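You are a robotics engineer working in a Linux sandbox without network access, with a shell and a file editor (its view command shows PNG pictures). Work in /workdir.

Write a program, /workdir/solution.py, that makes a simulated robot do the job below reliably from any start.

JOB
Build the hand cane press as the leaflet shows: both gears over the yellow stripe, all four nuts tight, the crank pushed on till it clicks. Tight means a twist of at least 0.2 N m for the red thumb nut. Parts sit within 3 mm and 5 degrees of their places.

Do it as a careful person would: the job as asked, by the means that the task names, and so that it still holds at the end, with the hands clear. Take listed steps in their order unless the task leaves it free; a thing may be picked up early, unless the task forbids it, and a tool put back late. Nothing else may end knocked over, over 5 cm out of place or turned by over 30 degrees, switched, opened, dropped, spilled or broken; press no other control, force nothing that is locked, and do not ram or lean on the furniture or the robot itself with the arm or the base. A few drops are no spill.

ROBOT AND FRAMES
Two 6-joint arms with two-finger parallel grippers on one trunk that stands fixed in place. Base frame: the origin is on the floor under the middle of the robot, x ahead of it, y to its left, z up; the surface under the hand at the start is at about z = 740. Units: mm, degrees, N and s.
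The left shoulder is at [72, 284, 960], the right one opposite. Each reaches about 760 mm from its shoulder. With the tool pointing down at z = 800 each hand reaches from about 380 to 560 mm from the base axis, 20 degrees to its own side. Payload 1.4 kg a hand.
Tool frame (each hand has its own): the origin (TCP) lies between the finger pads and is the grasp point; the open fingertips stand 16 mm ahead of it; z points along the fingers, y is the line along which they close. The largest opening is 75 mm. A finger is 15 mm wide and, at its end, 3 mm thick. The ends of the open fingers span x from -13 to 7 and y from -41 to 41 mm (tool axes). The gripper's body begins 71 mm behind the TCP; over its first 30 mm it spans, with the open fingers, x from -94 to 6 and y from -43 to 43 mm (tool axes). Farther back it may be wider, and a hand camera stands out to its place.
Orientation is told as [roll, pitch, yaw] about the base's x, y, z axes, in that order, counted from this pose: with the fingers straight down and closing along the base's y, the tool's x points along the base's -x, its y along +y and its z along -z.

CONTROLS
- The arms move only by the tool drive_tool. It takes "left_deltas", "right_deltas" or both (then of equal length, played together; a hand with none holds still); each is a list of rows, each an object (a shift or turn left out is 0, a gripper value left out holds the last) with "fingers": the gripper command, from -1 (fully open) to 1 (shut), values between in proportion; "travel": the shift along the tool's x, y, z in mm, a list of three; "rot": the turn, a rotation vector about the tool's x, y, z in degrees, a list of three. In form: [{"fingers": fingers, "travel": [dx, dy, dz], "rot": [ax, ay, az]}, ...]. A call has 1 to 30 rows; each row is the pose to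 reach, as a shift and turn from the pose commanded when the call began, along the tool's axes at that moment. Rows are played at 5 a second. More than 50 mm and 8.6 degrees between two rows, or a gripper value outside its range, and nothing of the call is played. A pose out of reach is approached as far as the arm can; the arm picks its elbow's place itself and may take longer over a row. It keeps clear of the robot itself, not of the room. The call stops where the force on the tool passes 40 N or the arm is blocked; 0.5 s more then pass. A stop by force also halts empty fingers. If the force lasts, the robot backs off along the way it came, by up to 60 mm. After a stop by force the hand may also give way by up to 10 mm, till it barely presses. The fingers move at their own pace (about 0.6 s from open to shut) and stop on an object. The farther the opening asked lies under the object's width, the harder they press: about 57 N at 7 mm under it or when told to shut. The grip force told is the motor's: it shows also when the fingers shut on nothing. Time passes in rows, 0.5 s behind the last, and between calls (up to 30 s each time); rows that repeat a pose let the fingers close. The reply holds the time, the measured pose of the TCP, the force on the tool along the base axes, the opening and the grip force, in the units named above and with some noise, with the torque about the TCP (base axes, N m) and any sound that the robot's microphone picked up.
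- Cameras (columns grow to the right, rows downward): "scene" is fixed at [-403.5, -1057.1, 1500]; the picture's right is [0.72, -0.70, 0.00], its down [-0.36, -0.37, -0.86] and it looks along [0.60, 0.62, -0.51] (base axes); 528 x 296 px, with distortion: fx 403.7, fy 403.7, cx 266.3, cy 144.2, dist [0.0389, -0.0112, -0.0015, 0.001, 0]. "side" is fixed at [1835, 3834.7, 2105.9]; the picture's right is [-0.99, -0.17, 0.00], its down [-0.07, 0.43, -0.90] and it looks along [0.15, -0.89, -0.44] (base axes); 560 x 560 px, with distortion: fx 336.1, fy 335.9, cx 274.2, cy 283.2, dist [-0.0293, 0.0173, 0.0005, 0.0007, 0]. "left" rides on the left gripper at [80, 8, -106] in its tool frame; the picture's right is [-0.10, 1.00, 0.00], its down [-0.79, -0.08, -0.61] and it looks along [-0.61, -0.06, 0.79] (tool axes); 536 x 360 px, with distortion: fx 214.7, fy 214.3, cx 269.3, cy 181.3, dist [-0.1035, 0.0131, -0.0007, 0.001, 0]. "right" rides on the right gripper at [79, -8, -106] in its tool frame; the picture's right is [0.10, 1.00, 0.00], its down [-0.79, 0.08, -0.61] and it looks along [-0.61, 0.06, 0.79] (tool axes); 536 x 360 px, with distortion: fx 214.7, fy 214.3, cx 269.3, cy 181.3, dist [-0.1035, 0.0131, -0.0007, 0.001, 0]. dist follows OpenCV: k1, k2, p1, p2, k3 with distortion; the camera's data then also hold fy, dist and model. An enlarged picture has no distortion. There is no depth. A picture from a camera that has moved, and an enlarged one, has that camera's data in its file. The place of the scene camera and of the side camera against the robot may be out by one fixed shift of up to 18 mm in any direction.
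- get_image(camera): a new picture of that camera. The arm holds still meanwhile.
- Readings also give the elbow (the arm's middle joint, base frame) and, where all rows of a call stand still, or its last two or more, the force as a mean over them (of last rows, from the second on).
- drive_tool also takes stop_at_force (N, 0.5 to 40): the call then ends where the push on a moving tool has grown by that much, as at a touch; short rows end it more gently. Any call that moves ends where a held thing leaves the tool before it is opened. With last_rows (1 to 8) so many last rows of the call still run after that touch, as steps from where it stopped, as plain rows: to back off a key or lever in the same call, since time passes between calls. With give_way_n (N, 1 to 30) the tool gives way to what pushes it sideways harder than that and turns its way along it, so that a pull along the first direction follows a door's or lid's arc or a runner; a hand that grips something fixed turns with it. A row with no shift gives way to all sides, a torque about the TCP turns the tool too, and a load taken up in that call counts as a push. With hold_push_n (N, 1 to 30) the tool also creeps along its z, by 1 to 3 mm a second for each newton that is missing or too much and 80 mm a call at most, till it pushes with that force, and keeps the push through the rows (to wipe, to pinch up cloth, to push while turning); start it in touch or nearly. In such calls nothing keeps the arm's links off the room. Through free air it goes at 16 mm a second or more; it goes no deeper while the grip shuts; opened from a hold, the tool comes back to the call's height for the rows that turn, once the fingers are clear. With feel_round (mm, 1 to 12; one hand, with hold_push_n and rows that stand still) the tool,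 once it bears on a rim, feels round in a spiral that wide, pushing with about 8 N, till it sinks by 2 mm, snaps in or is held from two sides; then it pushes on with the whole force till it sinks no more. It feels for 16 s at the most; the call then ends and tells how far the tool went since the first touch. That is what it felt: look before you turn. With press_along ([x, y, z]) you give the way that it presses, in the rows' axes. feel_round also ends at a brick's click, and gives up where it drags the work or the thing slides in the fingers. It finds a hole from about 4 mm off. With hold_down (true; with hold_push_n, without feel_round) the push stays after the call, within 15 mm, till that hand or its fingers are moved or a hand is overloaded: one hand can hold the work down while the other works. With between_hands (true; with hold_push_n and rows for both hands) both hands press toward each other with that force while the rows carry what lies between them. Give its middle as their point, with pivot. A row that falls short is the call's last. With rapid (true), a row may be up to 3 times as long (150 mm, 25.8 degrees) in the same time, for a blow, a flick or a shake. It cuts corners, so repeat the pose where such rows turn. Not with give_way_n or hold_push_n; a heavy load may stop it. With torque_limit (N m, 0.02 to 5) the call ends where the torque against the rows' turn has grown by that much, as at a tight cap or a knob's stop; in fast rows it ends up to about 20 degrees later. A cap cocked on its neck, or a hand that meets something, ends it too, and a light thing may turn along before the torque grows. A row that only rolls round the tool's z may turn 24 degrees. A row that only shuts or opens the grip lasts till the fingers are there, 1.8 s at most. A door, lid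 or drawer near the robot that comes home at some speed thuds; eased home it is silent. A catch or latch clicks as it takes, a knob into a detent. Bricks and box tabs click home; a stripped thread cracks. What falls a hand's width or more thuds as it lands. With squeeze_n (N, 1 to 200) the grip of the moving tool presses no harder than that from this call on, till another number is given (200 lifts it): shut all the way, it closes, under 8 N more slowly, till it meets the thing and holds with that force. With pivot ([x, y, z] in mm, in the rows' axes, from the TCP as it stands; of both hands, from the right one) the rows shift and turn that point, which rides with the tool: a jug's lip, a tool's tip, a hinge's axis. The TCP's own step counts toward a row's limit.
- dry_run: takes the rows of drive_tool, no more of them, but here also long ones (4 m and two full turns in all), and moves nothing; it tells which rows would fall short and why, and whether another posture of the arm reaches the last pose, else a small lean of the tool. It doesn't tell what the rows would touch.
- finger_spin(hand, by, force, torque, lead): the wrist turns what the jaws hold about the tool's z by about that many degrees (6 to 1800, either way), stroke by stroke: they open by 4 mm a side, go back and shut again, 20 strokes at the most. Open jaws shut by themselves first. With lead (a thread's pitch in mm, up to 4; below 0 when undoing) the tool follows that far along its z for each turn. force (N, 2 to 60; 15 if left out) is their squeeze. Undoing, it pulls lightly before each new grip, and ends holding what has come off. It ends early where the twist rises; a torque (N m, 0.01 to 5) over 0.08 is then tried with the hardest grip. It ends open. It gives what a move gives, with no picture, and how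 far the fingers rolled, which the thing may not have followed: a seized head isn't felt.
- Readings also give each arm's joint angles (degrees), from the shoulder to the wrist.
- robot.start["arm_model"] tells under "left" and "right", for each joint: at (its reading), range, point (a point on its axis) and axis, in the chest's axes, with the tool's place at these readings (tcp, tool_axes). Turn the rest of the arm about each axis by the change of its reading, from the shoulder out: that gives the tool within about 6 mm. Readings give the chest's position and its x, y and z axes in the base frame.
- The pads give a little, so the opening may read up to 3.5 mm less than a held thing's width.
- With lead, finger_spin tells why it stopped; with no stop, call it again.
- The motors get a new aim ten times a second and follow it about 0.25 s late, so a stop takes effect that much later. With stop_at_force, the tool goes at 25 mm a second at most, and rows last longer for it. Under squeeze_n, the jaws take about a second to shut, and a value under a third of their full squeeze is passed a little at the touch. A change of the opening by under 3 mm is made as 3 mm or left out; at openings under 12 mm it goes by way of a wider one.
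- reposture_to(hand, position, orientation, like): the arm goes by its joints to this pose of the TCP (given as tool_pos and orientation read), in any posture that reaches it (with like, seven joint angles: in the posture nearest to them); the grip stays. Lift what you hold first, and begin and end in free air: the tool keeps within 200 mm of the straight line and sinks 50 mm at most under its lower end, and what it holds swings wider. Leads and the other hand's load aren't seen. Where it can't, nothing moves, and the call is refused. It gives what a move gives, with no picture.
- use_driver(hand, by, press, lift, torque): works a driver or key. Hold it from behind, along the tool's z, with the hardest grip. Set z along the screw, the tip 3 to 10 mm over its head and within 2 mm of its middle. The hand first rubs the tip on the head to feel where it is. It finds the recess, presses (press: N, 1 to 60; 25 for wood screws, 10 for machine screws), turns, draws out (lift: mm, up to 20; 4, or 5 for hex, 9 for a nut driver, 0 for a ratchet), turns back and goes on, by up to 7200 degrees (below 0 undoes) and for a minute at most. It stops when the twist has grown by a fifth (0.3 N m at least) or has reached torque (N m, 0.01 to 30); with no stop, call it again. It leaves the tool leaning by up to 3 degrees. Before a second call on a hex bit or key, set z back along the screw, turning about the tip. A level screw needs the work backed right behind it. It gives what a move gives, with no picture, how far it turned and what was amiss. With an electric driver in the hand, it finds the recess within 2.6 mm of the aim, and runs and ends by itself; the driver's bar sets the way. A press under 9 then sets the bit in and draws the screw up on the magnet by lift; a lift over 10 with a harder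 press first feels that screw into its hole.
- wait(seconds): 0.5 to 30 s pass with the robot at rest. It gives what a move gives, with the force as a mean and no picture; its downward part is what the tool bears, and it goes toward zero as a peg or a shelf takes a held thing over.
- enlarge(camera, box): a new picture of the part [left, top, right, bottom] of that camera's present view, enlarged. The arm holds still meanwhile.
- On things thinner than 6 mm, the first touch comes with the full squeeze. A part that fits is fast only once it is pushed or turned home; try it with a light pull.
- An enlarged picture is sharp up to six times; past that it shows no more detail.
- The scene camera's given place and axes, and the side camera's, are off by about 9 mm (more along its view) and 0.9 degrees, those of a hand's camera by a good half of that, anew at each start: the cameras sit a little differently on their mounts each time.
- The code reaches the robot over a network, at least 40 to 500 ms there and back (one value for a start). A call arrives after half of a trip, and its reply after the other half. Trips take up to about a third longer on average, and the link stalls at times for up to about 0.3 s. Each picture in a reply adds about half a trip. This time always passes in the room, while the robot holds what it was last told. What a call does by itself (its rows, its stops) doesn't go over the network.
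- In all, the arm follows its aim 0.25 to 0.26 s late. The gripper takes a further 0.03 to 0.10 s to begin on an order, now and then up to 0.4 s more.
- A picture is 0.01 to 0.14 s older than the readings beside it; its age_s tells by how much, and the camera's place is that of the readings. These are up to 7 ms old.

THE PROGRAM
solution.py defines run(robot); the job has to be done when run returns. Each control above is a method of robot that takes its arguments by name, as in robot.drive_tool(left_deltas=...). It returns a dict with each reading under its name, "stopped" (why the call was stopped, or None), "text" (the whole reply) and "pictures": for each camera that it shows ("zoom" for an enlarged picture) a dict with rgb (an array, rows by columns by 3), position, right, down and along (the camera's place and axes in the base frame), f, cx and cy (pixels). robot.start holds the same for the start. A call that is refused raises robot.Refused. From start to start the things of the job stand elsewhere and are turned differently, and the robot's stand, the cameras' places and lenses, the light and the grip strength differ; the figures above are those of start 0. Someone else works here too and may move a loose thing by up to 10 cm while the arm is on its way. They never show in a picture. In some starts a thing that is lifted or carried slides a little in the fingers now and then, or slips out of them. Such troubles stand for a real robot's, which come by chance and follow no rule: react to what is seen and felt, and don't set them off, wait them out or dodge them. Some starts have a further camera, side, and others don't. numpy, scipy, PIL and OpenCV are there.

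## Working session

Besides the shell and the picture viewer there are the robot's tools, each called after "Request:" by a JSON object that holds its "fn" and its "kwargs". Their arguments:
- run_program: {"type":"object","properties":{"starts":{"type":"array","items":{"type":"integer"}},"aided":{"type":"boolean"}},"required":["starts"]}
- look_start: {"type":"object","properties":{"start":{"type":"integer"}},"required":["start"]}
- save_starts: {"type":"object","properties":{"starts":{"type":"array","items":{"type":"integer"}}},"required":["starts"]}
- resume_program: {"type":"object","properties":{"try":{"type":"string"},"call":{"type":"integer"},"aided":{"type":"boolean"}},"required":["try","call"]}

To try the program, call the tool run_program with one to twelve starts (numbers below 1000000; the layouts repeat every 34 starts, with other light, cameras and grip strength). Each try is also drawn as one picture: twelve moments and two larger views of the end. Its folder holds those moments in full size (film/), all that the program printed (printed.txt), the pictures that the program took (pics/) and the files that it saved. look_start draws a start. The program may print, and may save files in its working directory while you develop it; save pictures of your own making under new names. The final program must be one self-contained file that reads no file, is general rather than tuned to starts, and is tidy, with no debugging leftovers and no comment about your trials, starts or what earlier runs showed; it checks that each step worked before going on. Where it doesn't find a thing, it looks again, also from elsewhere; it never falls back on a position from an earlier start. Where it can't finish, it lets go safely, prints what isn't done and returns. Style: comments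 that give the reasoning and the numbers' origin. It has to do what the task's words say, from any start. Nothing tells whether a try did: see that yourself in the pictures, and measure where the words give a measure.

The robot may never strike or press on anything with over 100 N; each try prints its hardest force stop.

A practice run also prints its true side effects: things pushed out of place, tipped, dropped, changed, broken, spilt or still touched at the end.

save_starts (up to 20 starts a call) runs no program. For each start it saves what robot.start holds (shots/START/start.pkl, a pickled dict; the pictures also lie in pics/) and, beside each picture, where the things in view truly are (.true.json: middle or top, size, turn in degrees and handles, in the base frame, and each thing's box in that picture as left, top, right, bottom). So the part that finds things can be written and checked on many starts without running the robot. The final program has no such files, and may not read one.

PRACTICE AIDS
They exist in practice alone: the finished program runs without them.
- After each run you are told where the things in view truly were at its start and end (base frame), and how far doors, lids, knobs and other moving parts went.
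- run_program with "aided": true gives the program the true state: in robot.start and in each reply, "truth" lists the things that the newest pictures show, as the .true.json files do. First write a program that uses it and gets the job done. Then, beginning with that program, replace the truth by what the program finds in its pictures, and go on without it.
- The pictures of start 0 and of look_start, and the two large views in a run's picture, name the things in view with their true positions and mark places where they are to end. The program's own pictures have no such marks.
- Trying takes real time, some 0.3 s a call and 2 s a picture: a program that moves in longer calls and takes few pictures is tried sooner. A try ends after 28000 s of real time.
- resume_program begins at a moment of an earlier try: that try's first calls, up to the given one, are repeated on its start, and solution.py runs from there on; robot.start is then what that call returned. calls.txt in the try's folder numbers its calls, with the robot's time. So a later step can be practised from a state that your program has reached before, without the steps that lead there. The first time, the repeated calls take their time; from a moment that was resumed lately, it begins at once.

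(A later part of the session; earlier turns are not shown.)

```bash
cd /workdir && cat src/90_bench.py; cat exp/spy.py; cat exp/o.py exp/r1.py; cat tools/build.sh tools/off.py
```

```text
# ----------------------------------------------------------------------------
# Getting about, and getting to know the bench
# ----------------------------------------------------------------------------
class Unfinished(Exception):
    """A step could not be done."""


def folded(side, yaw):
    """A posture with the hand drawn in, high above the table; yaw counts outward."""
    return np.array([yaw * side, -8, 92, 78, 0, 0.0])


def seek_frame(picture, point):
    """The best (pose, score) for the press frame, turned any way, along the line of sight to a point."""
    poses = np.array([pose(picture.eye + k * (point - picture.eye) - 50 * UP, rot('z', a))
                      for a in range(-180, 180, 6) for k in np.geomspace(0.75, 1.33, 9)])
    fits = [fit(picture, FRAME, T, springs(30, 6), (24, 16, 10, 6), 'green', most=200)
            for T in guesses(picture, FRAME, 'green', poses, 0.5, 10, 0.04)]
    T = max(fits, key=lambda found: found[1])[0]
    return max([fit(picture, FRAME, T @ twin, springs(30, 6), (10, 6, 4), 'green')[:2] for twin in HALF_TURN],
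               key=lambda found: found[1])


class Bench:
    """Both hands, and what they have seen."""
    FRAME_MET = 0.55      # share of the frame's edges that a true fit meets

    def __init__(self, robot):
        self.robot, self.hands = robot, {side: Hand(robot, name) for name, side in SIDES.items()}
        self.hands[1].mate, self.hands[-1].mate = self.hands[-1], self.hands[1]
        self.world = World(self.hands)
        self.stands, self.sightings = [], []      # where the frame has stood; (hand, readings, stand, frame in the camera)

    # -- getting about -------------------------------------------------------
    def travel(self, hand, q, opening=None):
        """To posture q, over the lowest arch that is clear; the other hand gets out of the way first."""
        other = hand.mate
        if np.abs(other.q - folded(other.side, 20)).max() > 6:
            self.arch(other, folded(other.side, 20))
        return self.arch(hand, q, opening) or self.arch(hand, q, opening)

    def arch(self, hand, q, opening=None):
        start, world, best = hand.q, self.world, (-np.inf, None)
        level = max(wrist_point(start)[1], wrist_point(q)[1])
        load = None if hand.part is None else apply(hand.held, hand.part.kind.shape.skin[::4])
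        for height in [-np.inf, level] + [h for h in (130, 180, 230, 280, 330, 380) if h > level + 20]:
            corners = [start, raised(start, height), raised((start + q) / 2, height), raised(q, height), q]
            legs = [np.linspace(a, b, int(np.abs(b - a).max() / 2) + 2)[1:] for a, b in zip(corners, corners[1:])
                    if np.abs(b - a).max() > 0.1] or [q[None]]
            path = np.vstack(legs)
            tools = forward(hand.side, path)
            if world.ground is None:      # with the wrist 200 mm above the shoulder, the hand clears the press
                clear, spare = np.full(len(path), np.inf), min(height - 200, 0)
            else:
                # The arm trails its aim and cuts corners, so away from the ends it needs more room.
                way = np.cumsum(norm(np.diff(np.vstack([hand.tool[:3, 3], tools[:, :3, 3]]), axis=0)))
                clear = world.clearance(hand.side, tools, max(hand.opening, opening or 0), world.solids(hand.part), load, 16)
                spare = (clear - np.minimum(0.25 * np.minimum(way, way[-1] - way) - 3, 22)).min()
            if spare > best[0] + 1:
                # Close to anything it goes by short rows, some 70 mm a second, so that a touch is a light one.
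                rows = np.convolve(clear < 14, np.ones(3))[1:-1] > 0
                rows[np.cumsum([len(leg) for leg in legs]) - 1] = True
                best = (spare, [start, *path[rows]])
            if spare >= 0:
                break
        hand.bias *= 0.5      # it holds for one posture only
        return hand.play(best[1][1:-1] + [q + DEADBAND * np.sign(q - best[1][-2])], opening)

    def viewpoint(self, hand, point, distance, heading, dip, roll=0, off=16):
        """The posture nearest to looking at a point from so far along this heading and dip, or None.

        The point then shows off degrees from the tool's z, where the fingers don't hide it.
        """
        a, e, d = [v.ravel() for v in np.meshgrid(np.arange(-100, 101, 10), np.arange(15, 86, 5),
                                                  distance * np.array([0.8, 1, 1.2, 1.45, 1.75]))]
        aim = rot('z', a) @ rot('y', e)
        tools = np.tile(np.eye(4), (len(a), 1, 1))
        tools[:, :3, :3] = aim @ rot('x', roll) @ rot('y', off - 90) @ TOOL_DOWN
        tools[:, :3, 3] = point - d[:, None] * aim[..., 0] - tools[:, :3, :3] @ hand.mount[:3, 3]
        q = joints(hand.side, tools)
        ends = np.array([(0, 45, 16), (0, -45, 16), *box((0, -94), (-65, 65), [-58]), (95, 0, -106), (-44, 0, -200)])
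        ends = ends @ tools[:, :3, :3].transpose(0, 2, 1) + tools[:, None, :3, 3]
        local, bench = apply(inv(self.world.press), ends), apply(inv(self.stands[0]), ends)
        over_press = (np.abs(local[..., 0]) < 170) & (np.abs(local[..., 1]) < 150)
        # High over the loose parts and higher over the press; short of the leaflet, the trunk and the other arm.
        free = ((ends[..., 2] > TABLE_Z + np.where(over_press, 235, 140)) & (bench[..., 1] < 40) & (ends[..., 0] > 185)).all(1)
        free &= (hand.slack(tools) > 8) & (tools[:, 1, 3] * hand.side > -120)
        cost = np.where(free, ((a - heading) / 25) ** 2 + ((e - dip) / 10) ** 2 + (np.log(d / distance) / 0.15) ** 2, np.inf)
        return q[cost.argmin()] if free.any() else None

    # -- the frame as a gauge for the arms -------------------------------------
    def sight_frame(self, hand, picture, T, score):
        """Notes a sighting; then fits the arms' joint offsets and the frame's stands to all sightings."""
        if score < self.FRAME_MET:
            return False
        if not self.stands:
            self.stands.append(T)
        self.sightings.append((hand.side, hand.read_q, len(self.stands) - 1, inv(picture.camera) @ T))

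        def unpack(p):
            return {1: p[:6], -1: p[6:12]}, [pose((x, y, TABLE_Z), rot('z', a)) for x, y, a in p[12:].reshape(-1, 3)]

        def misfit(p):
            offsets, stands = unpack(p)
            # A sighting is good to about 1.5 mm and 0.3 degrees; the offsets are some 2 degrees.
            return np.concatenate([gap(stands[k], forward(side, q + offsets[side] + sag(q)) @ self.hands[side].mount @ C)
                                   / np.repeat((1.5, 0.3), 3) for side, q, k, C in self.sightings] + [p[:12] / 2])

        start = np.concatenate([self.hands[1].offsets, self.hands[-1].offsets] +
                               [(*S[:2, 3], np.degrees(np.arctan2(S[1, 0], S[0, 0]))) for S in self.stands])
        offsets, self.stands = unpack(least_squares(misfit, start, loss='soft_l1', f_scale=2).x)
        for side, offset in offsets.items():
            self.hands[side].offsets = offset
        self.world.press = self.stands[-1]
        return True

    def fit_frame(self, picture, T, mm, reaches):
        """The frame's pose in a picture, expected within so many mm of T; the share of its edges that were met; those edges."""
        screens = [(p.kind.shape, T @ p.pose, 1.0) for p in self.world.parts if p.fitted]
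        return fit(picture, FRAME, T, springs(mm, mm / 5), reaches, 'green', screens, most=700)

    def view_frame(self, hand, turned, dip, roll):
        """Sights the frame from the front, turned by so many degrees toward the hand's own side."""
        press = self.world.press
        middle, front = apply(press, 70 * UP), np.degrees(np.arctan2(press[1, 1], press[0, 1]))
        q = self.viewpoint(hand, middle, 300, front - turned * hand.side, dip, roll, 22)
        if q is None or not self.travel(hand, q, WIDEST):
            return False
        picture = hand.look(apply(press, FRAME.probes), 25)
        T = guesses(picture, FRAME, 'green', press[None], 0.4, 1, 0.04)[0]
        T, score, _ = self.fit_frame(picture, self.fit_frame(picture, T, 30, (24, 16, 10))[0], 30, (6, 4))
        return self.sight_frame(hand, picture, T, score) or self.sight_frame(hand, picture, *seek_frame(picture, middle))

    def get_bearings(self):
        hands = list(self.hands.values())
        for hand in hands:
            hand.resync()
        drive_both(hands, [[folded(hand.side, -15)] for hand in hands], (WIDEST, WIDEST))
        for hand in hands:
            if not hand.find_mount():      # once more, before another background
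                self.travel(hand, folded(hand.side, 10))
                hand.find_mount()
        for yaw, hand in itertools.product((-15, -40, 10), hands):
            if self.stands:
                break
            self.travel(hand, folded(hand.side, yaw))
            picture = hand.look()
            stats, middles = cv2.connectedComponentsWithStats((picture.colour('green') > 0.5).astype(np.uint8))[2:]
            points = picture.on_level(middles[1:], TABLE_Z + 50)
            areas = stats[1:, 4] * (norm(points[:, :2]) < 950) * (points[:, 0] > 150)      # within the arms' reach
            for k in np.argsort(-areas)[:2]:
                if areas[k] > 100 and not self.stands:
                    close = hand.look(points[k], 160)
                    self.sight_frame(hand, close, *seek_frame(close, points[k]))
        if not self.stands:
            raise Unfinished('the press frame was not found')
        for hand in hands[::-1]:
            # Views that differ in every joint, so that each offset shows.
            seen = [self.view_frame(hand, *view) for view in ((0, 30, 0), (20, 50, 60), (35, 55, -60), (70, 35, 0), (20, 65, 0))]
            if not any(seen):
                raise Unfinished(f'the {hand.name} camera could not make out the press frame')

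    # -- the loose parts -------------------------------------------------------
    def overview(self, hand, point, turned=0, distance=310, margin=160):
        """A picture of the table round a point, or None if the hand can't get a view of it."""
        toward = point - shoulder(hand.side)
        q = self.viewpoint(hand, point, distance, np.degrees(np.arctan2(toward[1], toward[0])) + turned, 65, 0, 14)
        return hand.look(point, margin) if q is not None and self.travel(hand, q, WIDEST) else None

    def balance(self, hand, picture):
        """Sets a camera's gains by the table top in front of the frame."""
        points = apply(self.stands[0], box(range(-60, 61, 10), range(-200, -94, 10), [0]))
        points = points[picture.shows(points)]
        if len(points) > 20:
            shade = np.median(sample(picture.rgb, picture.project(points)[0][None])[0], axis=0)
            # A saturated channel tells nothing; green is the last to get there but blue.
            hand.gains[:] = TABLE_RGB / shade if shade.max() < 240 else TABLE_RGB[1] / shade[1]

    def tour(self, again=False):
        """Pictures of the whole table; the second time from nearer, from another side, and out to its rims."""
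        spots = (((50, -200), (190, -240), (350, -240), (450, -90), (350, 10), (280, -110), (190, -20)) if again else
                 ((50, -170), (200, -160), (360, -160), (360, 10), (200, 10)))      # from the frame's first stand
        pictures = []
        for side, (x, y) in itertools.product(self.hands, spots):
            point = apply(self.stands[0], (-side * x, y, BOARD))
            hand = self.hands[side if x < 100 or side * point[1] > -60 else -side]      # the table may stand askew
            picture = self.overview(hand, point, 25 * hand.side, 260) if again else self.overview(hand, point)
            if picture is not None:
                pictures.append(picture)
                if x < 100 and len(self.stands) == 1:
                    self.balance(hand, picture)
        return pictures

    def note_parts(self, pictures):
        """Adds to the world the missing parts that the pictures show. Returns them, and points where others may lie."""
        world = self.world
        known = [Part(p.kind, world.press @ p.pose if p.fitted else p.pose) for p in world.parts]
        found, hints = find_parts(pictures, world.ground, world.press, known)
        for part in found:
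            part.pose = shift(z=-world.hovering(part.kind, part.pose)) @ part.pose
            if part.kind in ROLLERS:
                world.fixtures.append((CRADLES, part.pose))
        world.parts += found
        return found, hints

    def search(self, point, distance=310, margin=170):
        """Looks for missing parts round a point, first with the hand that is nearer."""
        side = 1 if point[1] > 0 else -1
        for hand, turned in ((self.hands[side], 0), (self.hands[side], 30 * side), (self.hands[-side], 0)):
            picture = self.overview(hand, point, turned, distance, margin)
            if picture is not None and self.note_parts([picture])[0]:
                return True
        return False

    def all_found(self):
        return len(self.world.parts) >= sum(SOUGHT.values())

    def look_round(self, again):
        """A tour, then a closer look at whatever was nearly like a missing part. False if no part turns up."""
        found, hints = self.note_parts(self.tour(again))
        return any([found] + [self.search(point, 240, 80) for point in hints[:4] if not self.all_found()])

    def survey(self):
        pictures = self.tour()
        self.world.ground = Ground(pictures, self.stands[0])
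        self.note_parts(pictures)
        if not self.all_found():
            self.look_round(again=True)


# ---- development wrapper: logs, overlays, checkpoints ----
import pickle,time,os,functools,traceback,builtins
np.set_printoptions(precision=1,suppress=True,linewidth=200)
LOGF=open('log.txt','w'); os.makedirs('ov',exist_ok=True); os.makedirs('ck',exist_ok=True)
STATE=dict(calls=0,depth=0,pic=None,t=0.)
def log(*a):
    LOGF.write(f"{STATE['calls']:4d} {'  '*STATE['depth']}"+' '.join(f'{x:.2f}' if isinstance(x,(float,np.floating)) else str(x) for x in a)+'\n'); LOGF.flush()
SHAPES={k.name:k.shape for k in [*SOUGHT,LONG]}; SHAPES.update(frame=FRAME,cradles=CRADLES,f0=FINGER_SHAPES[0],f1=FINGER_SHAPES[1],body=BODY_SHAPE)
NAMED={**{'S'+n:s for n,s in SHAPES.items()},**{'K'+k.name:k for k in [*SOUGHT,LONG]}}
class Spy:
    def __init__(s,r): s.r=r; s.start=r.start
    def __getattr__(s,n):
        f=getattr(s.r,n)
        if n=='Refused': return f
        def g(**k):
            r=f(**k); STATE['calls']+=1; STATE['t']=r.get('time',STATE['t']); STATE['reply']=r
            if r.get('truth'): STATE['truth']=r['truth']
            if STATE['t']>globals().get('LIMIT',1e9): raise KeyboardInterrupt('time')
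            t=r['text']; extra=[l for l in t.split('\n') if l.strip() and not l.startswith(('left_','right_','time','chest')) and 'joints allow' not in l and not l.startswith(('stops so far','hardest press','head pan'))]
            if n!='enlarge' and (r['stopped'] or extra): log('!!',n,r['stopped'],' | '.join(extra)[:400])
            return r
        return g
def flush_pic():
    p=STATE['pic']
    if p is None: return
    im=(255*np.clip(p.rgb/255,0,1)**0.8).astype(np.uint8); im=cv2.resize(im,None,fx=2,fy=2,interpolation=cv2.INTER_CUBIC)
    for (S,_),(T,scr) in p.fits.items():
        k,_=S.seen_edges(apply(inv(T),p.eye)); X=apply(T,S.points[k]); X=X[p.shows(X,scr)]
        for a,b in (p.project(X)[0]*2+.5).round().astype(int): cv2.circle(im,(int(a),int(b)),1,(255,0,255) if S is FRAME else (0,255,255),-1)
    cv2.imwrite(f'ov/{p.n:04d}.jpg',im[::-1,::-1,::-1],[1,88]); STATE['pic']=None
_look,_fit,_like=Hand.look,fit,likeness
def look_(s,*a,**k):
    flush_pic(); p=_look(s,*a,**k); p.n=STATE['calls']; p.fits={}; STATE['pic']=p
    d=dict(STATE['reply']['pictures']['zoom']); d['rgb']=cv2.imencode('.png',d['rgb'])[1]
    pickle.dump(dict(pic=d,camera=p.camera,tool=s.tool,opening=s.opening,gains=s.gains.copy(),side=s.side,held=s.held if s.part else None,kind=s.part.kind.name if s.part else None,
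        press=JOB[0].world.press if JOB and JOB[0].world else None,where=STATE.get('where')),open(f'ov/{p.n:04d}.pkl','wb'))
    return p
Hand.look=look_
def fit(picture,shape,T,stiffness,reaches,colour=None,screens=(),belief=None,most=400):
    r=_fit(picture,shape,T,stiffness,reaches,colour,screens,belief,most)
    if not STATE.get('quiet') and hasattr(picture,'fits'):
        if most==600 and len(reaches)>1: return r
        picture.fits[(shape,tuple(np.round(T[:3,3]/40)))]=(r[0],screens)
        log('fit',[n for n,s in SHAPES.items() if s is shape],r[1],r[2].count,gap(T,r[0]))
    return r
def likeness(picture,kind,T,screens=()):
    r=_like(picture,kind,T,screens)
    if not STATE.get('quiet'): log('likeness',kind.name,*r)
    return r
_best=best_fit
def best_fit(picture,kind,starts,stiffness,mm,screens=()):
    q=STATE.get('quiet'); STATE['quiet']=True
    try: r=_best(picture,kind,starts,stiffness,mm,screens)
    finally: STATE['quiet']=q
    if not q and hasattr(picture,'fits'):
        key=(kind.shape,tuple(np.round(r[2][:3,3]/40)))
        picture.scores=getattr(picture,'scores',{})
        if r[0]>picture.scores.get(key,-1): picture.scores[key]=r[0]; picture.fits[key]=(r[2],screens)
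        log('best',kind.name,r[0],r[1],gap(starts[0],r[2]))
    return r
def _mishap(s,*a):
    Exception.__init__(s,*a); log('MISHAP',*a)
Mishap.__init__=_mishap
def quiet(name):
    f=globals()[name]
    def g(*a,**k):
        q=STATE.get('quiet'); STATE['quiet']=True
        try: r=f(*a,**k)
        finally: STATE['quiet']=q
        if not q and name=='recognise':
            log('recognise',a[1].name,r[0])
            if r[1] is not None: a[0].fits[(a[1].shape,'r')]=(r[1],())
        if name=='find_parts':
            log('hints',r[1])
            for p in r[0]:
                log('found',p.kind.name,p.middle,'up',p.pose[2,:3])
                for pic in a[0]: pic.fits[(p.kind.shape,id(p))]=(p.pose,())
            for pic in a[0]: STATE['pic']=pic; flush_pic()
        return r
    globals()[name]=g
for n in ('recognise','find_parts','seek_frame'): quiet(n)
def brief(x):
    if isinstance(x,Hand): return x.name
    if isinstance(x,Part): return f'{x.kind.name}@{x.middle}'
    if isinstance(x,Place): return f'{x.kind.name}>{x.pose[:3,3]}'
    if isinstance(x,np.ndarray): return f'T{x[:3,3]}' if x.shape==(4,4) else str(x) if x.size<8 else '.'
    if isinstance(x,(tuple,list)) and len(x)<5: return '('+','.join(brief(y) for y in x)+')'
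    if isinstance(x,(float,np.floating)): return f'{x:.2f}'
    return str(x) if isinstance(x,(int,bool,str,np.integer,np.bool_,type(None))) else '.'
def trace(cls,name):
    f=getattr(cls,name)
    def g(s,*a,**k):
        log(name,*[brief(x) for x in a]); STATE['depth']+=1; w=STATE.get('where'); STATE['where']=name
        try: r=f(s,*a,**k)
        finally: STATE['depth']-=1; STATE['where']=w
        log(name,'->',brief(r)); return r
    setattr(cls,name,g)
def aimed(name):
    f=getattr(Hand,name)
    def g(s,T,*a,**k):
        r=f(s,T,*a,**k); log(s.name,name,T[:3,3],'miss',gap(T,s.tool),'F',s.reading('contact_force'),'open',s.opening); return r
    setattr(Hand,name,g)
for n in ('glide','settle'): aimed(n)
aimed('rattle')
_grip=Hand.grip
def grip_(s,o,*a,**k):
    T=s.tool; _grip(s,o,*a,**k); log(s.name,'grip',o,'->',s.opening,s.reading('finger_force'),'moved',gap(T,s.tool))
Hand.grip=grip_
_both=drive_both
def drive_both(hands,aims,*a,**k):
    r=_both(hands,aims,*a,**k); log('both',*[f"{h.tool[:3,3]} lag{gap(forward(h.side,q[-1]),h.tool)} F{h.reading('contact_force')}" for h,q in zip(hands,aims)]); return r
_arch=Bench.arch
def arch_(s,h,q,*a):
    r=_arch(s,h,q,*a); log(h.name,'arch',q,'miss',gap(forward(h.side,q),h.tool),'dq',(h.q-q).round(2).tolist()); return r
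Bench.arch=arch_
for c in (Bench,Handler,Builder):
    for n,f in list(vars(c).items()):
        if callable(f) and not isinstance(f,staticmethod) and n not in('__init__','arch','travel','viewpoint','sight_frame','balance','relocate','attempt','end_costs','fit_frame','build','left_to_do','check_way'): trace(c,n)
def held_log(name):
    f=getattr(Builder,name)
    def g(s,hand,*a,**k):
        r=None
        try: r=f(s,hand,*a,**k); return r
        finally:
            if hand.part:
                press=r if isinstance(r,np.ndarray) else a[1] if name=='push_on' else None
                if press is not None:
                    T=inv(press)@hand.tool@hand.held; log('HELD',name,T[:3,3],rotvec(T[:3,:3]),'F',hand.reading('contact_force'))
    setattr(Builder,name,g)
for n in ('insert','push_on','line_up'): held_log(n)
_see=Builder.see_nut
def see_(s,stroke,end):
    _see(s,stroke,end); log('NUT',end,'h',stroke.height,'turns',stroke.place.turns,'skew',stroke.skew,'miss',gap(stroke.tool(end),stroke.hand.tool),'span',stroke.span)
Builder.see_nut=see_
def truth():
    T=STATE.get('truth') or []; f=[t for t in T if 'frame' in t['name']]
    if not f: return log('TRUTH none')
    F=pose((*f[0]['centre'][:2],740),rot('z',f[0]['yaw'])); W=JOB[0].world.press
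    if F[:3,0]@W[:3,0]<0: F=F@turn('z',180)
    out=[]
    for t in T:
        c=apply(inv(F),t['centre'])
        if abs(c[0])<150 and abs(c[1])<90 and t is not f[0]: out.append(f"{t['name'].split()[0][:5]}{c.round().astype(int).tolist()}y{(t['yaw']-f[0]['yaw']+90)%180-90:.0f}t{t['tilt']}".replace(' ',''))
    log('TRUTH',f[0]['centre'][:2],f[0]['yaw'],' '.join(out))
JOB=[]; TRACE=[]
_take=Hand.take
def take_(s,reply,command):
    _take(s,reply,command); TRACE.append(dict(j=s.reading('joint angles'),pos=s.reading('tool_pos'),call=STATE['calls'],side=s.side,q=s.read_q,aim=joints(s.side,s.command),F=s.reading('contact_force'),M=s.reading('ft_torque'),part=s.part.kind.name if s.part else None,where=STATE.get('where'),tag=STATE.get('tag'),true=s.q,bias=s.bias.copy(),held=s.held))
Hand.take=take_
class P(pickle.Pickler):
    def persistent_id(s,o):
        if isinstance(o,Spy): return 'robot'
        if isinstance(o,(Shape,Kind)):
            for n,v in NAMED.items():
                if v is o: return n
        if isinstance(o,type) and o.__name__ in('Hand','Part','World','Ground','Place','Builder'): return 'C'+o.__name__
def checkpoint(job,tag,**extra):
    flush_pic(); P(open(f'ck/{tag}.pkl','wb')).dump((STATE['calls'],job,extra)); log('CHECKPOINT',tag,'call',STATE['calls'],'t',STATE['t'],'cpu',time.process_time(),'rss',__import__('resource').getrusage(0).ru_maxrss//1000,time.strftime('%H:%M:%S'))
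def restore(robot,path):
    class U(pickle.Unpickler):
        def persistent_load(s,n): return robot if n=='robot' else globals()[n[1:]] if n[0]=='C' else NAMED[n]
    STATE['calls'],job,extra=U(open(path,'rb')).load()
    fresh=leaflet()
    for a,b in zip(fresh,job.steps):
        for x,y in zip(a,b): x.part=y.part; x.turns=getattr(y,'turns',0.); x.done=getattr(y,'done',y.part is not None)
    for h in job.hands.values():
        for k,v in dict(bias=np.zeros(6),weight=0.,push=np.zeros(3),retreat=[],clicked=False).items(): h.__dict__.setdefault(k,v)
        h.__dict__.pop('droop',None)
    for p in job.world.parts: p.__dict__.setdefault('rise',0.)
    job.hands[1].mate,job.hands[-1].mate=job.hands[-1],job.hands[1]; job.world.hands=job.hands; job.world.__dict__.setdefault('missed',[]); job.__dict__.setdefault('doubts',[]); job.steps=fresh; job.__dict__.setdefault('frame_moved',False); JOB[:]=[job]
    return job
_play=Hand.play
def play_(s,aims,*a,**k):
    r=_play(s,aims,*a,**k)
    if STATE.get('where') in('screw_down','tighten'): log('play',len(aims),k,r,'M',s.reading('ft_torque').round(2).tolist(),'F',s.reading('contact_force'),'lag',gap(s.tool,forward(s.side,aims[-1])))
    return r
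Hand.play=play_
def guarded(f):
    def run(robot):
        try: f(Spy(robot))
        except (Exception,KeyboardInterrupt): log(traceback.format_exc()); builtins.print(traceback.format_exc()[-600:])
        flush_pic(); pickle.dump(TRACE,open('trace.pkl','wb'))
    return run
LIMIT=400
@guarded
def run(robot):
    job=Builder(robot); JOB[:]=[job]
    job.get_bearings(); job.survey(); checkpoint(job,'survey')
    job.attempt(job.draw_near,job.end_costs); checkpoint(job,'near')
    failed=set()
    for n in ORDER:
        step=job.steps[n]
        for m in range(step[0].kind.count):
            if failed & {2,3,4,5} and n in (3,4,5,6,10) or 7 in failed and n==8: continue
            try: job.attempt(job.fit_one,step)
            except Unfinished as e: log('UNFINISHED',e); failed.add(n)
            truth(); checkpoint(job,f's{n}_{m}')
    job.stand_clear()
    job.view_frame(job.hands[-1],60,45,0); truth()
    job.view_frame(job.hands[1],20,50,0); truth()
    print('failed',failed,'doubts',job.doubts)
#!/bin/bash
# usage: build.sh UPTO extra.py
cd /workdir; : > solution.py
for f in src/*.py; do n=$(basename $f); [[ ${n:0:2} > $1 ]] || cat $f >> solution.py; done
shift; for f in "$@"; do cat $f >> solution.py; done
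python3 -m py_compile solution.py
# offline: load sources + spy's restore
import sys; sys.path.insert(0,'/workdir/tools')
from dev import *
def offline(g):
    load_src('99',g); os.makedirs('/tmp/off',exist_ok=True); os.chdir('/tmp/off'); exec(open('/workdir/exp/spy.py').read(),g)
```

```bash
cd /workdir && cat tools/pat.py tools/pm.py; ls runs/041_start102 runs/041_start102/pics | head -120; cat runs/041_start102/printed.txt; wc -l runs/041_start102/calls.txt
```

```text
import sys,glob,os
d='/workdir/runs/'+sys.argv[1]+'/'
have=sorted(int(os.path.basename(f).split('_')[0]) for f in glob.glob(d+'pics/*_zoom.png'))
calls=[l.split() for l in open(d+'calls.txt')]; k=0; s=''; lo,hi=int(sys.argv[2]),int(sys.argv[3]); last=''
for c in calls:
    ch={'enlarge':'E','drive_tool':'.','reposture_to':'r'}[c[3]]
    if ch=='E':
        if last!='E' and k%4==0 and lo<=int(c[0])<=hi: s+=f'[{have[k]}]'
        k+=1
    if lo<=int(c[0])<=hi: s+=ch
    last=ch
import re
print(re.sub(r'\.{4,}',lambda m:f'({len(m.group())})',s))
# pm.py RUN_startN idx idx ... | a-b[:step]  -> view/a.png : montage of the program's own pictures (upright)
import sys,glob,cv2,numpy as np,os
d='/workdir/runs/'+sys.argv[1]+'/pics/'
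have=sorted(int(os.path.basename(f).split('_')[0]) for f in glob.glob(d+'*_zoom.png'))
want=[]
for a in sys.argv[2:]:
    if '-' in a:
        r,_,s=a.partition(':'); lo,hi=map(int,r.split('-')); want+=[n for n in have if lo<=n<=hi][::int(s or 1)]
    else: want.append(int(a))
W,H=int(os.environ.get('W',256)),int(os.environ.get('H',190)); cols=1280//W
tiles=[]
for n in want:
    im=cv2.imread(d+f'{n:03d}_zoom.png')[::-1,::-1]; s=min(W/im.shape[1],H/im.shape[0]); im=cv2.resize(im,None,fx=s,fy=s,interpolation=cv2.INTER_AREA)
    t=np.zeros((H,W,3),np.uint8); t[:im.shape[0],:im.shape[1]]=im[:H,:W]; cv2.putText(t,str(n),(3,14),0,0.5,(0,255,255),2); tiles.append(t)
while len(tiles)%cols: tiles.append(np.zeros((H,W,3),np.uint8))
cv2.imwrite('/workdir/view/a.png',np.vstack([np.hstack(tiles[i:i+cols]) for i in range(0,len(tiles),cols)])); print(len(want),'of',len(have),have[-1])
runs/041_start102:
calls.txt
film
film.png
pics
printed.txt
solution.py

runs/041_start102/pics:
000_left.json
000_left.png
000_right.json
000_right.png
000_scene.json
000_scene.png
000_side.json
000_side.png
004_zoom.json
004_zoom.png
005_zoom.json
005_zoom.png
009_zoom.json
009_zoom.png
010_zoom.json
010_zoom.png
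014_zoom.json
014_zoom.png
016_zoom.json
016_zoom.png
019_zoom.json
019_zoom.png
021_zoom.json
021_zoom.png
024_zoom.json
024_zoom.png
028_zoom.json
028_zoom.png
030_zoom.json
030_zoom.png
033_zoom.json
033_zoom.png
035_zoom.json
035_zoom.png
038_zoom.json
038_zoom.png
040_zoom.json
040_zoom.png
044_zoom.json
044_zoom.png
048_zoom.json
048_zoom.png
052_zoom.json
052_zoom.png
055_zoom.json
055_zoom.png
057_zoom.json
057_zoom.png
059_zoom.json
059_zoom.png
062_zoom.json
062_zoom.png
064_zoom.json
064_zoom.png
067_zoom.json
067_zoom.png
068_zoom.json
068_zoom.png
074_zoom.json
074_zoom.png
076_zoom.json
076_zoom.png
087_zoom.json
087_zoom.png
090_zoom.json
090_zoom.png
097_zoom.json
097_zoom.png
099_zoom.json
099_zoom.png
102_zoom.json
102_zoom.png
105_zoom.json
105_zoom.png
107_zoom.json
107_zoom.png
111_zoom.json
111_zoom.png
134_zoom.json
134_zoom.png
136_zoom.json
136_zoom.png
140_zoom.json
140_zoom.png
142_zoom.json
142_zoom.png
145_zoom.json
145_zoom.png
146_zoom.json
146_zoom.png
151_zoom.json
151_zoom.png
154_zoom.json
154_zoom.png
161_zoom.json
161_zoom.png
167_zoom.json
167_zoom.png
169_zoom.json
169_zoom.png
170_zoom.json
170_zoom.png
172_zoom.json
172_zoom.png
173_zoom.json
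173_zoom.png
182_zoom.json
182_zoom.png
183_zoom.json
183_zoom.png
191_zoom.json
Stopped, as no pan could be taken up. Not done: pan, strainer, brass block, brass block, short roller, white block, white block, long roller, black block, black block, bridge, bridge, nut, nut, nut, nut, feed plate, crank.
581 runs/041_start102/calls.txt
```

```bash
cd /workdir && cat src/75_find.py
```

```text
# ----------------------------------------------------------------------------
# Recognising parts in a picture
# ----------------------------------------------------------------------------
# Outline likenesses: a wrong fit stays under the first; above the second it can't be bettered.
FAIR_FIT, GOOD_FIT = 0.62, 0.78


def smoothness(picture, kind, skin):
    """Lowers the likeness of a part of plain steel on a striped patch: a roller's flutes offer edges to any model."""
    if not kind.shape.shiny:
        return 1.0
    u = picture.project(skin)[0][None]
    level = sample(picture.rgb, u) + 25
    contrast = np.hypot(norm(sample(picture.gx, u) / level), norm(sample(picture.gy, u) / level))
    return 1 - 0.4 * ramp(np.median(contrast), 0.08, 0.14)


def likeness(picture, kind, T, screens=()):
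    """How well the picture bears out a part at pose T, from 0 to 1, and the share of it that is in view."""
    edges = Edges(picture, kind.shape, T, 3, kind.colour, screens)
    seen = kind.shape.seen_skin(apply(inv(T), picture.eye), 150)
    skin = apply(T, kind.shape.skin[seen[kind.shape.coloured(seen, T[2, :3])]])
    skin = skin[picture.shows(skin, screens)]
    if edges.count < 20 or len(skin) < 10:
        return 0.0, 0.0
    met = (edges.weight * np.exp(-0.5 * (edges.offset / 1.2) ** 2)).sum(1)
    met = met / (met + 0.1)
    tint = sample(picture.colour(kind.colour), picture.project(skin)[0][None]).mean()
    rim = edges.outline / (edges.outline.sum() + 1)
    around = sample(picture.colour(kind.colour), (edges.u + 5 * edges.n)[None])[0] @ rim
    score = (met.mean() + met @ rim) / 2 * (0.4 + 0.6 * tint) * (1 - 0.3 * ramp(around, 0.25, 0.6))
    return score * smoothness(picture, kind, skin), edges.share


def outline_likeness(picture, kind, T, screens=()):
    """As likeness, for a close look at a part that is expected there: glare or shade may spoil much of its colour."""
    edges = Edges(picture, kind.shape, T, 4, None, screens)
    skin = apply(T, kind.shape.skin[kind.shape.seen_skin(apply(inv(T), picture.eye), 150)])
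    skin = skin[picture.shows(skin, screens)]
    if edges.outline.sum() < 15 or edges.count < 20 or len(skin) < 10:
        return 0.0, 0.0
    # The models are true to about 0.45 mm.
    met = (edges.weight * np.exp(-0.5 * (edges.offset / max(1.2, 0.45 * picture.scale(T[:3, 3]))) ** 2)).sum(1)
    met = met / (met + 0.1)
    tint = sample(picture.colour(kind.colour), picture.project(skin)[0][None]).mean()
    score = (met.mean() + met[edges.outline].mean()) / 2 * (1.2 if kind in ROLLERS else 1)      # teeth make a ragged outline
    return score * ramp(tint, -0.25, 0.35) * smoothness(picture, kind, skin), edges.share


def refine(picture, kind, T, stiffness, mm, screens=(), belief=None):
    """Fits a part whose edges may lie so many mm off in the picture."""
    per_mm = picture.scale(apply(T, kind.shape.middle))
    reaches = np.geomspace(max(mm * per_mm, 4), 3, 3 + (mm * per_mm > 12)).astype(int)
    T = fit(picture, kind.shape, T, stiffness, reaches, kind.colour, screens, belief, 200)[0]
    if kind is NUT and per_mm > 3:      # from near, its ribs show; glare often hides the red of its top
        return max([fit(picture, kind.shape, T @ turn('z', a), stiffness, (8, 5, 3, 3), None, screens) for a in (0, 10, -10)],
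                   key=lambda found: found[1])[0]
    return T


def best_fit(picture, kind, starts, stiffness, mm, screens=()):
    """The best (outline likeness, share in view, pose) that these starting poses lead to, by colour or without it."""
    found = []
    for T in starts:
        reaches = np.geomspace(max(mm * picture.scale(apply(T, kind.shape.middle)), 4), 3, 4).astype(int)
        plain = fit(picture, kind.shape, T, stiffness, reaches, None, screens, None, 200)[0]
        for other in (refine(picture, kind, T, stiffness, mm, screens), plain):
            found.append((*outline_likeness(picture, kind, other, screens), other))
    return max(found, key=lambda entry: entry[0])


def right_way_round(picture, T, screens=()):
    """A nut's pose T, turned over if need be: its outline fits either way, but only one end shows the brass boss."""
    over, slant = T @ shift(z=4) @ turn('x', 180), unit(apply(inv(T), picture.eye))[2]
    boss_first, top_first = (T, over) if slant < 0 else (over, T)
    ring = apply(boss_first, prism('z', [-8], circle(6.4, (0, 0), 24)))
    ring = ring[picture.shows(ring, screens)]
    if abs(slant) < 0.25 or len(ring) < 6:
        return T
    return boss_first if sample(picture.colour('brass'), picture.project(ring)[0][None]).mean() > 0.45 else top_first


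def recognise(picture, kind, pixel, screens=()):
    """The best (likeness, pose) for a part of this kind that lies on the table at about this pixel."""
    shape, best = kind.shape, (0.0, None)
    foot = TABLE_Z + BOARD + (CRADLE if kind in ROLLERS else -2)      # rollers lie in cradles; a few parts are off the boards
    for leaning in (False, True)[:1 + kind.leans]:
        turns = kind.any_way() if leaning else kind.flat
        middles = turns @ shape.middle
        poses = np.tile(np.eye(4), (len(turns), 1, 1))
        poses[:, :3, :3] = turns
        poses[:, :3, 3] = picture.on_level(np.tile(pixel, (len(turns), 1)), foot - kind.lowest(turns) + middles[:, 2]) - middles
        for T in guesses(picture, shape, kind.colour, poses, 0.5, 8 if leaning else 4, 0.08):
            T[:3, 3] += (picture.eye - T[:3, 3]) * (foot - kind.lowest(T[:3, :3]) - T[2, 3]) / (picture.eye - T[:3, 3])[2]
            T = refine(picture, kind, T, springs((10, 10, 3), 10 if leaning else (0.6, 0.6, 10)), 0.1 * shape.radius + 2, screens)
            score, share = likeness(picture, kind, T, screens)
            # Most parts lie flat and the right way up; a part that is mostly hidden proves little.
            score *= min(1, 0.1 + share) * (1 - 0.04 * leaning - 0.08 * ramp((T @ kind.twins)[:, 2, 2].max(), 0.7, -0.5))
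            score *= 1 - 0.5 * ramp(abs(T[2, 3] + kind.lowest(T[:3, :3]) - foot), 10, 25)
            if score > best[0]:
                best = (score, T)
        if best[0] > kind.sure + 0.05 or best[0] < 0.25:
            break
    return best


def outline_mask(picture, shape, T):
    mask = np.zeros(picture.size[::-1], np.uint8)
    for piece in shape.pieces:
        u, depth = picture.project(apply(T, piece))
        if depth.min() > 20:
            cv2.fillConvexPoly(mask, cv2.convexHull(np.clip(u, -5000, 5000).round().astype(np.int32)), 1)
    spare = int(np.clip(4 * picture.f / picture.project(apply(T, shape.middle))[1], 1, 20))      # 4 mm
    return cv2.dilate(mask, np.ones((2 * spare + 1,) * 2)) > 0


def spots(picture, kind, zone, most):
    """Pixels in the zone (a mask) round which there is enough of the kind's colour to be such a part."""
    scale = 0.25
    tint = picture.shrunk(picture.colour(kind.colour) * zone, scale)
    rows, columns = np.indices(tint.shape)
    pixels = (np.dstack([columns, rows]) + 0.5) / scale - 0.5
    per_mm = scale * picture.f / picture.project(picture.on_level(pixels, TABLE_Z + 20))[1]
    sides = np.sort(np.ptp(kind.shape.corners, axis=0))
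    sigma = 0.5 * kind.shape.radius * np.median(per_mm)
    # The colour's area within a Gaussian window, against that of the part's smallest face.
    area = cv2.GaussianBlur(tint / per_mm ** 2, (0, 0), sigma, borderType=cv2.BORDER_CONSTANT) * 2 * np.pi * sigma ** 2
    found = []
    while len(found) < most and area.max() > 0.3 * sides[0] * sides[1]:
        at = np.unravel_index(area.argmax(), area.shape)
        found.append(pixels[at])
        area[np.hypot(rows - at[0], columns - at[1]) < 0.7 * np.sqrt(sides[1] * sides[2]) * per_mm[at]] = 0
    return found


class Part:
    def __init__(self, kind, T):
        self.kind, self.pose, self.fitted = kind, T, False
        self.rise = 0.0      # how much higher than that it showed in the last close look, by the arm's errors

    @property
    def middle(self):
        return apply(self.pose, self.kind.shape.middle)

    def overlaps(self, other):
        """Whether the two would fill the same room, so that one of them is a mistake."""
        small, large = sorted((self, other), key=lambda part: part.kind.shape.radius)
        points = apply(inv(large.pose) @ small.pose, small.kind.shape.skin[::5])
        return np.mean(large.kind.shape.distance(points) < 3) > 0.3


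class Ground:
    """The table top and the two boards as convex outlines in the base's x and y, from their colours."""
    CELL = 3.0

    def __init__(self, pictures, bench):
        self.bench = bench
        cells = np.stack(np.meshgrid(np.arange(-570, 570, self.CELL), np.arange(-390, 240, self.CELL), [BOARD / 2]), -1)[:, :, 0]
        self.cells = apply(bench, cells)
        votes = np.zeros((3,) + cells.shape[:2])
        for picture in pictures:
            u, depth = picture.project(self.cells)
            hidden = np.any([outline_mask(picture, shape, T) for shape, T, _ in picture.screens + [(FRAME, bench, 0)]], axis=0)
            weight = picture.inside(u) * (1 - sample(hidden.astype(np.float32), u)) * (300 / np.maximum(depth, 150)) ** 4
            votes += weight * np.array([np.ones_like(weight), *[sample(picture.colour(c), u) for c in ('wood', 'board')]])
        seen, wood, board = votes
        board = self.patches(board > 0.5 * seen + 0.01, 5)
        self.boards = [self.rectangle(self.cells[half]) for half in (board & (cells[..., 0] < 0), board & (cells[..., 0] > 0))
                       if half.sum() * self.CELL ** 2 > 100 ** 2]
        top = board | self.patches(wood > 0.5 * seen + 0.01, 11)
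        self.table = cv2.convexHull(self.cells[top][:, :2].astype(np.float32))[:, 0]

    def patches(self, mask, thinnest):
        """A mask without streaks under so many cells wide, and without patches under 60 mm square."""
        mask = cv2.morphologyEx(mask.astype(np.uint8), cv2.MORPH_CLOSE, np.ones((3, 3)))
        labels, stats = cv2.connectedComponentsWithStats(cv2.morphologyEx(mask, cv2.MORPH_OPEN, np.ones((thinnest,) * 2)))[1:3]
        return (labels > 0) & (stats[:, 4] * self.CELL ** 2 > 60 ** 2)[labels]

    @staticmethod
    def rectangle(points):
        """The rectangle round the points along whose sides most of them lie; parts may hide its corners."""
        turns = rot('z', np.arange(0, 90, 0.5))[:, :2, :2]
        turned = points[::3, :2] @ turns
        low, high = turned.min(1), turned.max(1)
        k = ((turned < low[:, None] + 10) | (turned > high[:, None] - 10)).sum((1, 2)).argmax()
        return np.array([low[k], (high[k, 0], low[k, 1]), high[k], (low[k, 0], high[k, 1])]) @ turns[k].T

    @staticmethod
    def within(outline, points):
        """How far points lie inside a convex outline, in mm."""
        inward = unit((np.roll(outline, -1, axis=0) - outline) @ [[0, 1], [-1, 0]])
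        inward *= np.sign(np.sum((outline.mean(0) - outline) * inward, axis=1))[:, None]
        return (points[..., :2] @ inward.T - np.sum(outline * inward, axis=1)).min(-1)

    def on_board(self, points):
        return np.max([self.within(b, points) for b in self.boards] + [np.full(points.shape[:-1], -1e3)], axis=0)

    def height(self, points):
        """The level of what lies beneath; a board's edge is known to a few mm only."""
        return TABLE_Z + BOARD * ramp(self.on_board(points), -5, -1)

    def beyond(self, points):
        """How far points lie behind the far edge of the nearer board, where the leaflet and the wall begin.

        Parts may hide that edge. The leaflet stands behind the frame, so there is room up to the frame's back,
        and beside the leaflet for a roller more.
        """
        local = apply(inv(self.bench), points)
        ends = [apply(inv(self.bench), np.c_[b, np.zeros(4)]) for b in self.boards]
        far = [max([e[:, 1].max() for e in ends if s * e[:, 0].mean() > 0] + [least]) for s, least in ((-1, 125), (1, 80))]
        return local[..., 1] - np.where(local[..., 0] < -150, far[0], far[1])

    def zone(self, picture):
        """The pixels in which a part that lies on the table could show."""
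        points = picture.on_level(np.dstack(np.indices(picture.size[::-1])[::-1]), TABLE_Z + 15)
        return (self.within(self.table, points) > -15) & (self.beyond(points) < 12)


def long_end(pictures, T):
    """How much steel shows where only the long roller has a shaft; the two are alike otherwise."""
    steel = [0.5]
    for picture in pictures:
        if picture.shows(apply(T, [(-50, 0, 0), (100, 0, 0)])).all():
            end = apply(refine(picture, SHORT, T, springs(5, 2), 6), [(x, 0, 0) for x in range(84, 101, 2)])
            steel.append(sample(picture.colour(SHORT.colour), picture.project(end)[0][None]).mean())
    return np.mean(steel)


def find_parts(pictures, ground, press, known):
    """Looks for all parts that are not among the known ones. Returns those found, and points where others may lie."""
    zones, screens, parts = [ground.zone(picture) for picture in pictures], [], list(known)

    def explain(shape, T):
        screens.append((shape, T, 1.0))
        for picture, zone in zip(pictures, zones):
            zone &= ~outline_mask(picture, shape, T)

    for picture, zone in zip(pictures, zones):
        for shape, T, _ in picture.screens:
            zone &= ~outline_mask(picture, shape, T)
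    for shape, T in [(FRAME, press)] + [(part.kind.shape, part.pose) for part in known]:
        explain(shape, T)

    def possible(part):
        return (ground.within(ground.table, part.middle) > -8 and ground.beyond(part.middle) < 5
                and not any(part.overlaps(other) for other in parts))

    def missing(kind):
        return SOUGHT[kind] - sum(kind is (SHORT if part.kind is LONG else part.kind) for part in parts)

    # First the sure matches of all kinds, so that no weak one takes the spot of another kind's part.
    tried = {kind: [] for kind in SOUGHT}
    for doubt, kind in itertools.product((0, 0.1, 0.2), SOUGHT):
        for _ in range(missing(kind)):
            # Spots far from a picture's border go first: there the whole part shows.
            places = [(picture, u) for picture, zone in zip(pictures, zones) for u in spots(picture, kind, zone, 4)]
            places.sort(key=lambda place: -np.minimum(place[1], place[0].size - place[1]).min() / place[0].f)
            for picture, u in places:
                if not any(other is picture and norm(spot - u) < 12 for _, _, other, spot in tried[kind]):
                    score, T = recognise(picture, kind, u, screens)
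                    tried[kind].append((score, Part(kind, T), picture, u))
                    if score > kind.sure and possible(Part(kind, T)):
                        break
            fits = [entry for entry in tried[kind] if entry[0] > kind.sure - doubt and possible(entry[1])]
            if not fits:
                break
            parts.append(max(fits, key=lambda entry: entry[0])[1])
            explain(kind.shape, parts[-1].pose)
    rollers = [part for part in parts[len(known):] if part.kind is SHORT]
    if rollers and not any(part.kind is LONG for part in known):
        ends = [long_end(pictures, part.pose) for part in rollers]
        if max(ends) > 0.5 or sum(part.kind is SHORT for part in parts) == 2:
            rollers[np.argmax(ends)].kind = LONG
    hints = []
    for score, part, _, _ in sorted((entry for kind in SOUGHT if missing(kind) for entry in tried[kind]), key=lambda e: -e[0]):
        if score > 0.3 and possible(part) and all(norm(part.middle - point) > 40 for point in hints):
            hints.append(part.middle)
    return parts[len(known):], hints
```

```bash
cd /workdir && python3 tools/pat.py 041_start102 250 581; ls runs/041_start102/pics/*_zoom.png | sed 's/.*\///; s/_zoom.png//' | sort -n | tr '\n' ' '; python3 tools/pm.py 041_start102 400-470
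```

```text
...EE..EE(8)EE(6)EE(6)EE(7)EE(6)EE(6)EE(7)E.[357]E(6)E(4)E.EE.EE(10)EE(9)EE(7)EE(7)EE(8)EE.EE.EE.EE.E.[443]E.E.E..E.[453]E..E..E..E.[464]E.E.E.E.[473]E..E.E..E..[484]E..E..E..E.[496]E.E.E.E.[504]E..E.E..E..[516]E..E..E..E.[527]E.E.E.E.[536]E..E.E..E..[547]E..E..E..E.[559]E.E.E.E.[567]E..E.E..E..[579]E..E..E..E.[590]E.E.E.E.[598]E..E.E..E..[610]E..E..E..E.[621]E.E.E.E.[630]E..
004 005 009 010 014 016 019 021 024 028 030 033 035 038 040 044 048 052 055 057 059 062 064 067 068 074 076 087 090 097 099 102 105 107 111 134 136 140 142 145 146 151 154 161 167 169 170 172 173 182 183 191 192 202 203 211 212 222 223 231 232 239 240 243 244 253 254 257 258 262 263 266 267 277 278 287 288 292 293 302 303 311 312 319 320 329 330 337 338 345 346 355 357 365 370 372 373 375 376 388 389 399 400 409 410 418 419 429 430 432 433 435 436 438 439 441 443 445 447 451 453 456 459 462 464 466 468 471 473 476 478 481 484 488 491 494 496 498 500 502 504 508 510 513 516 519 522 525 527 530 532 534 536 539 541 544 547 551 554 557 559 561 563 565 567 570 572 576 579 582 585 588 590 592 594 596 598 602 604 607 610 613 616 619 621 623 625 628 630 25 of 189 630
```

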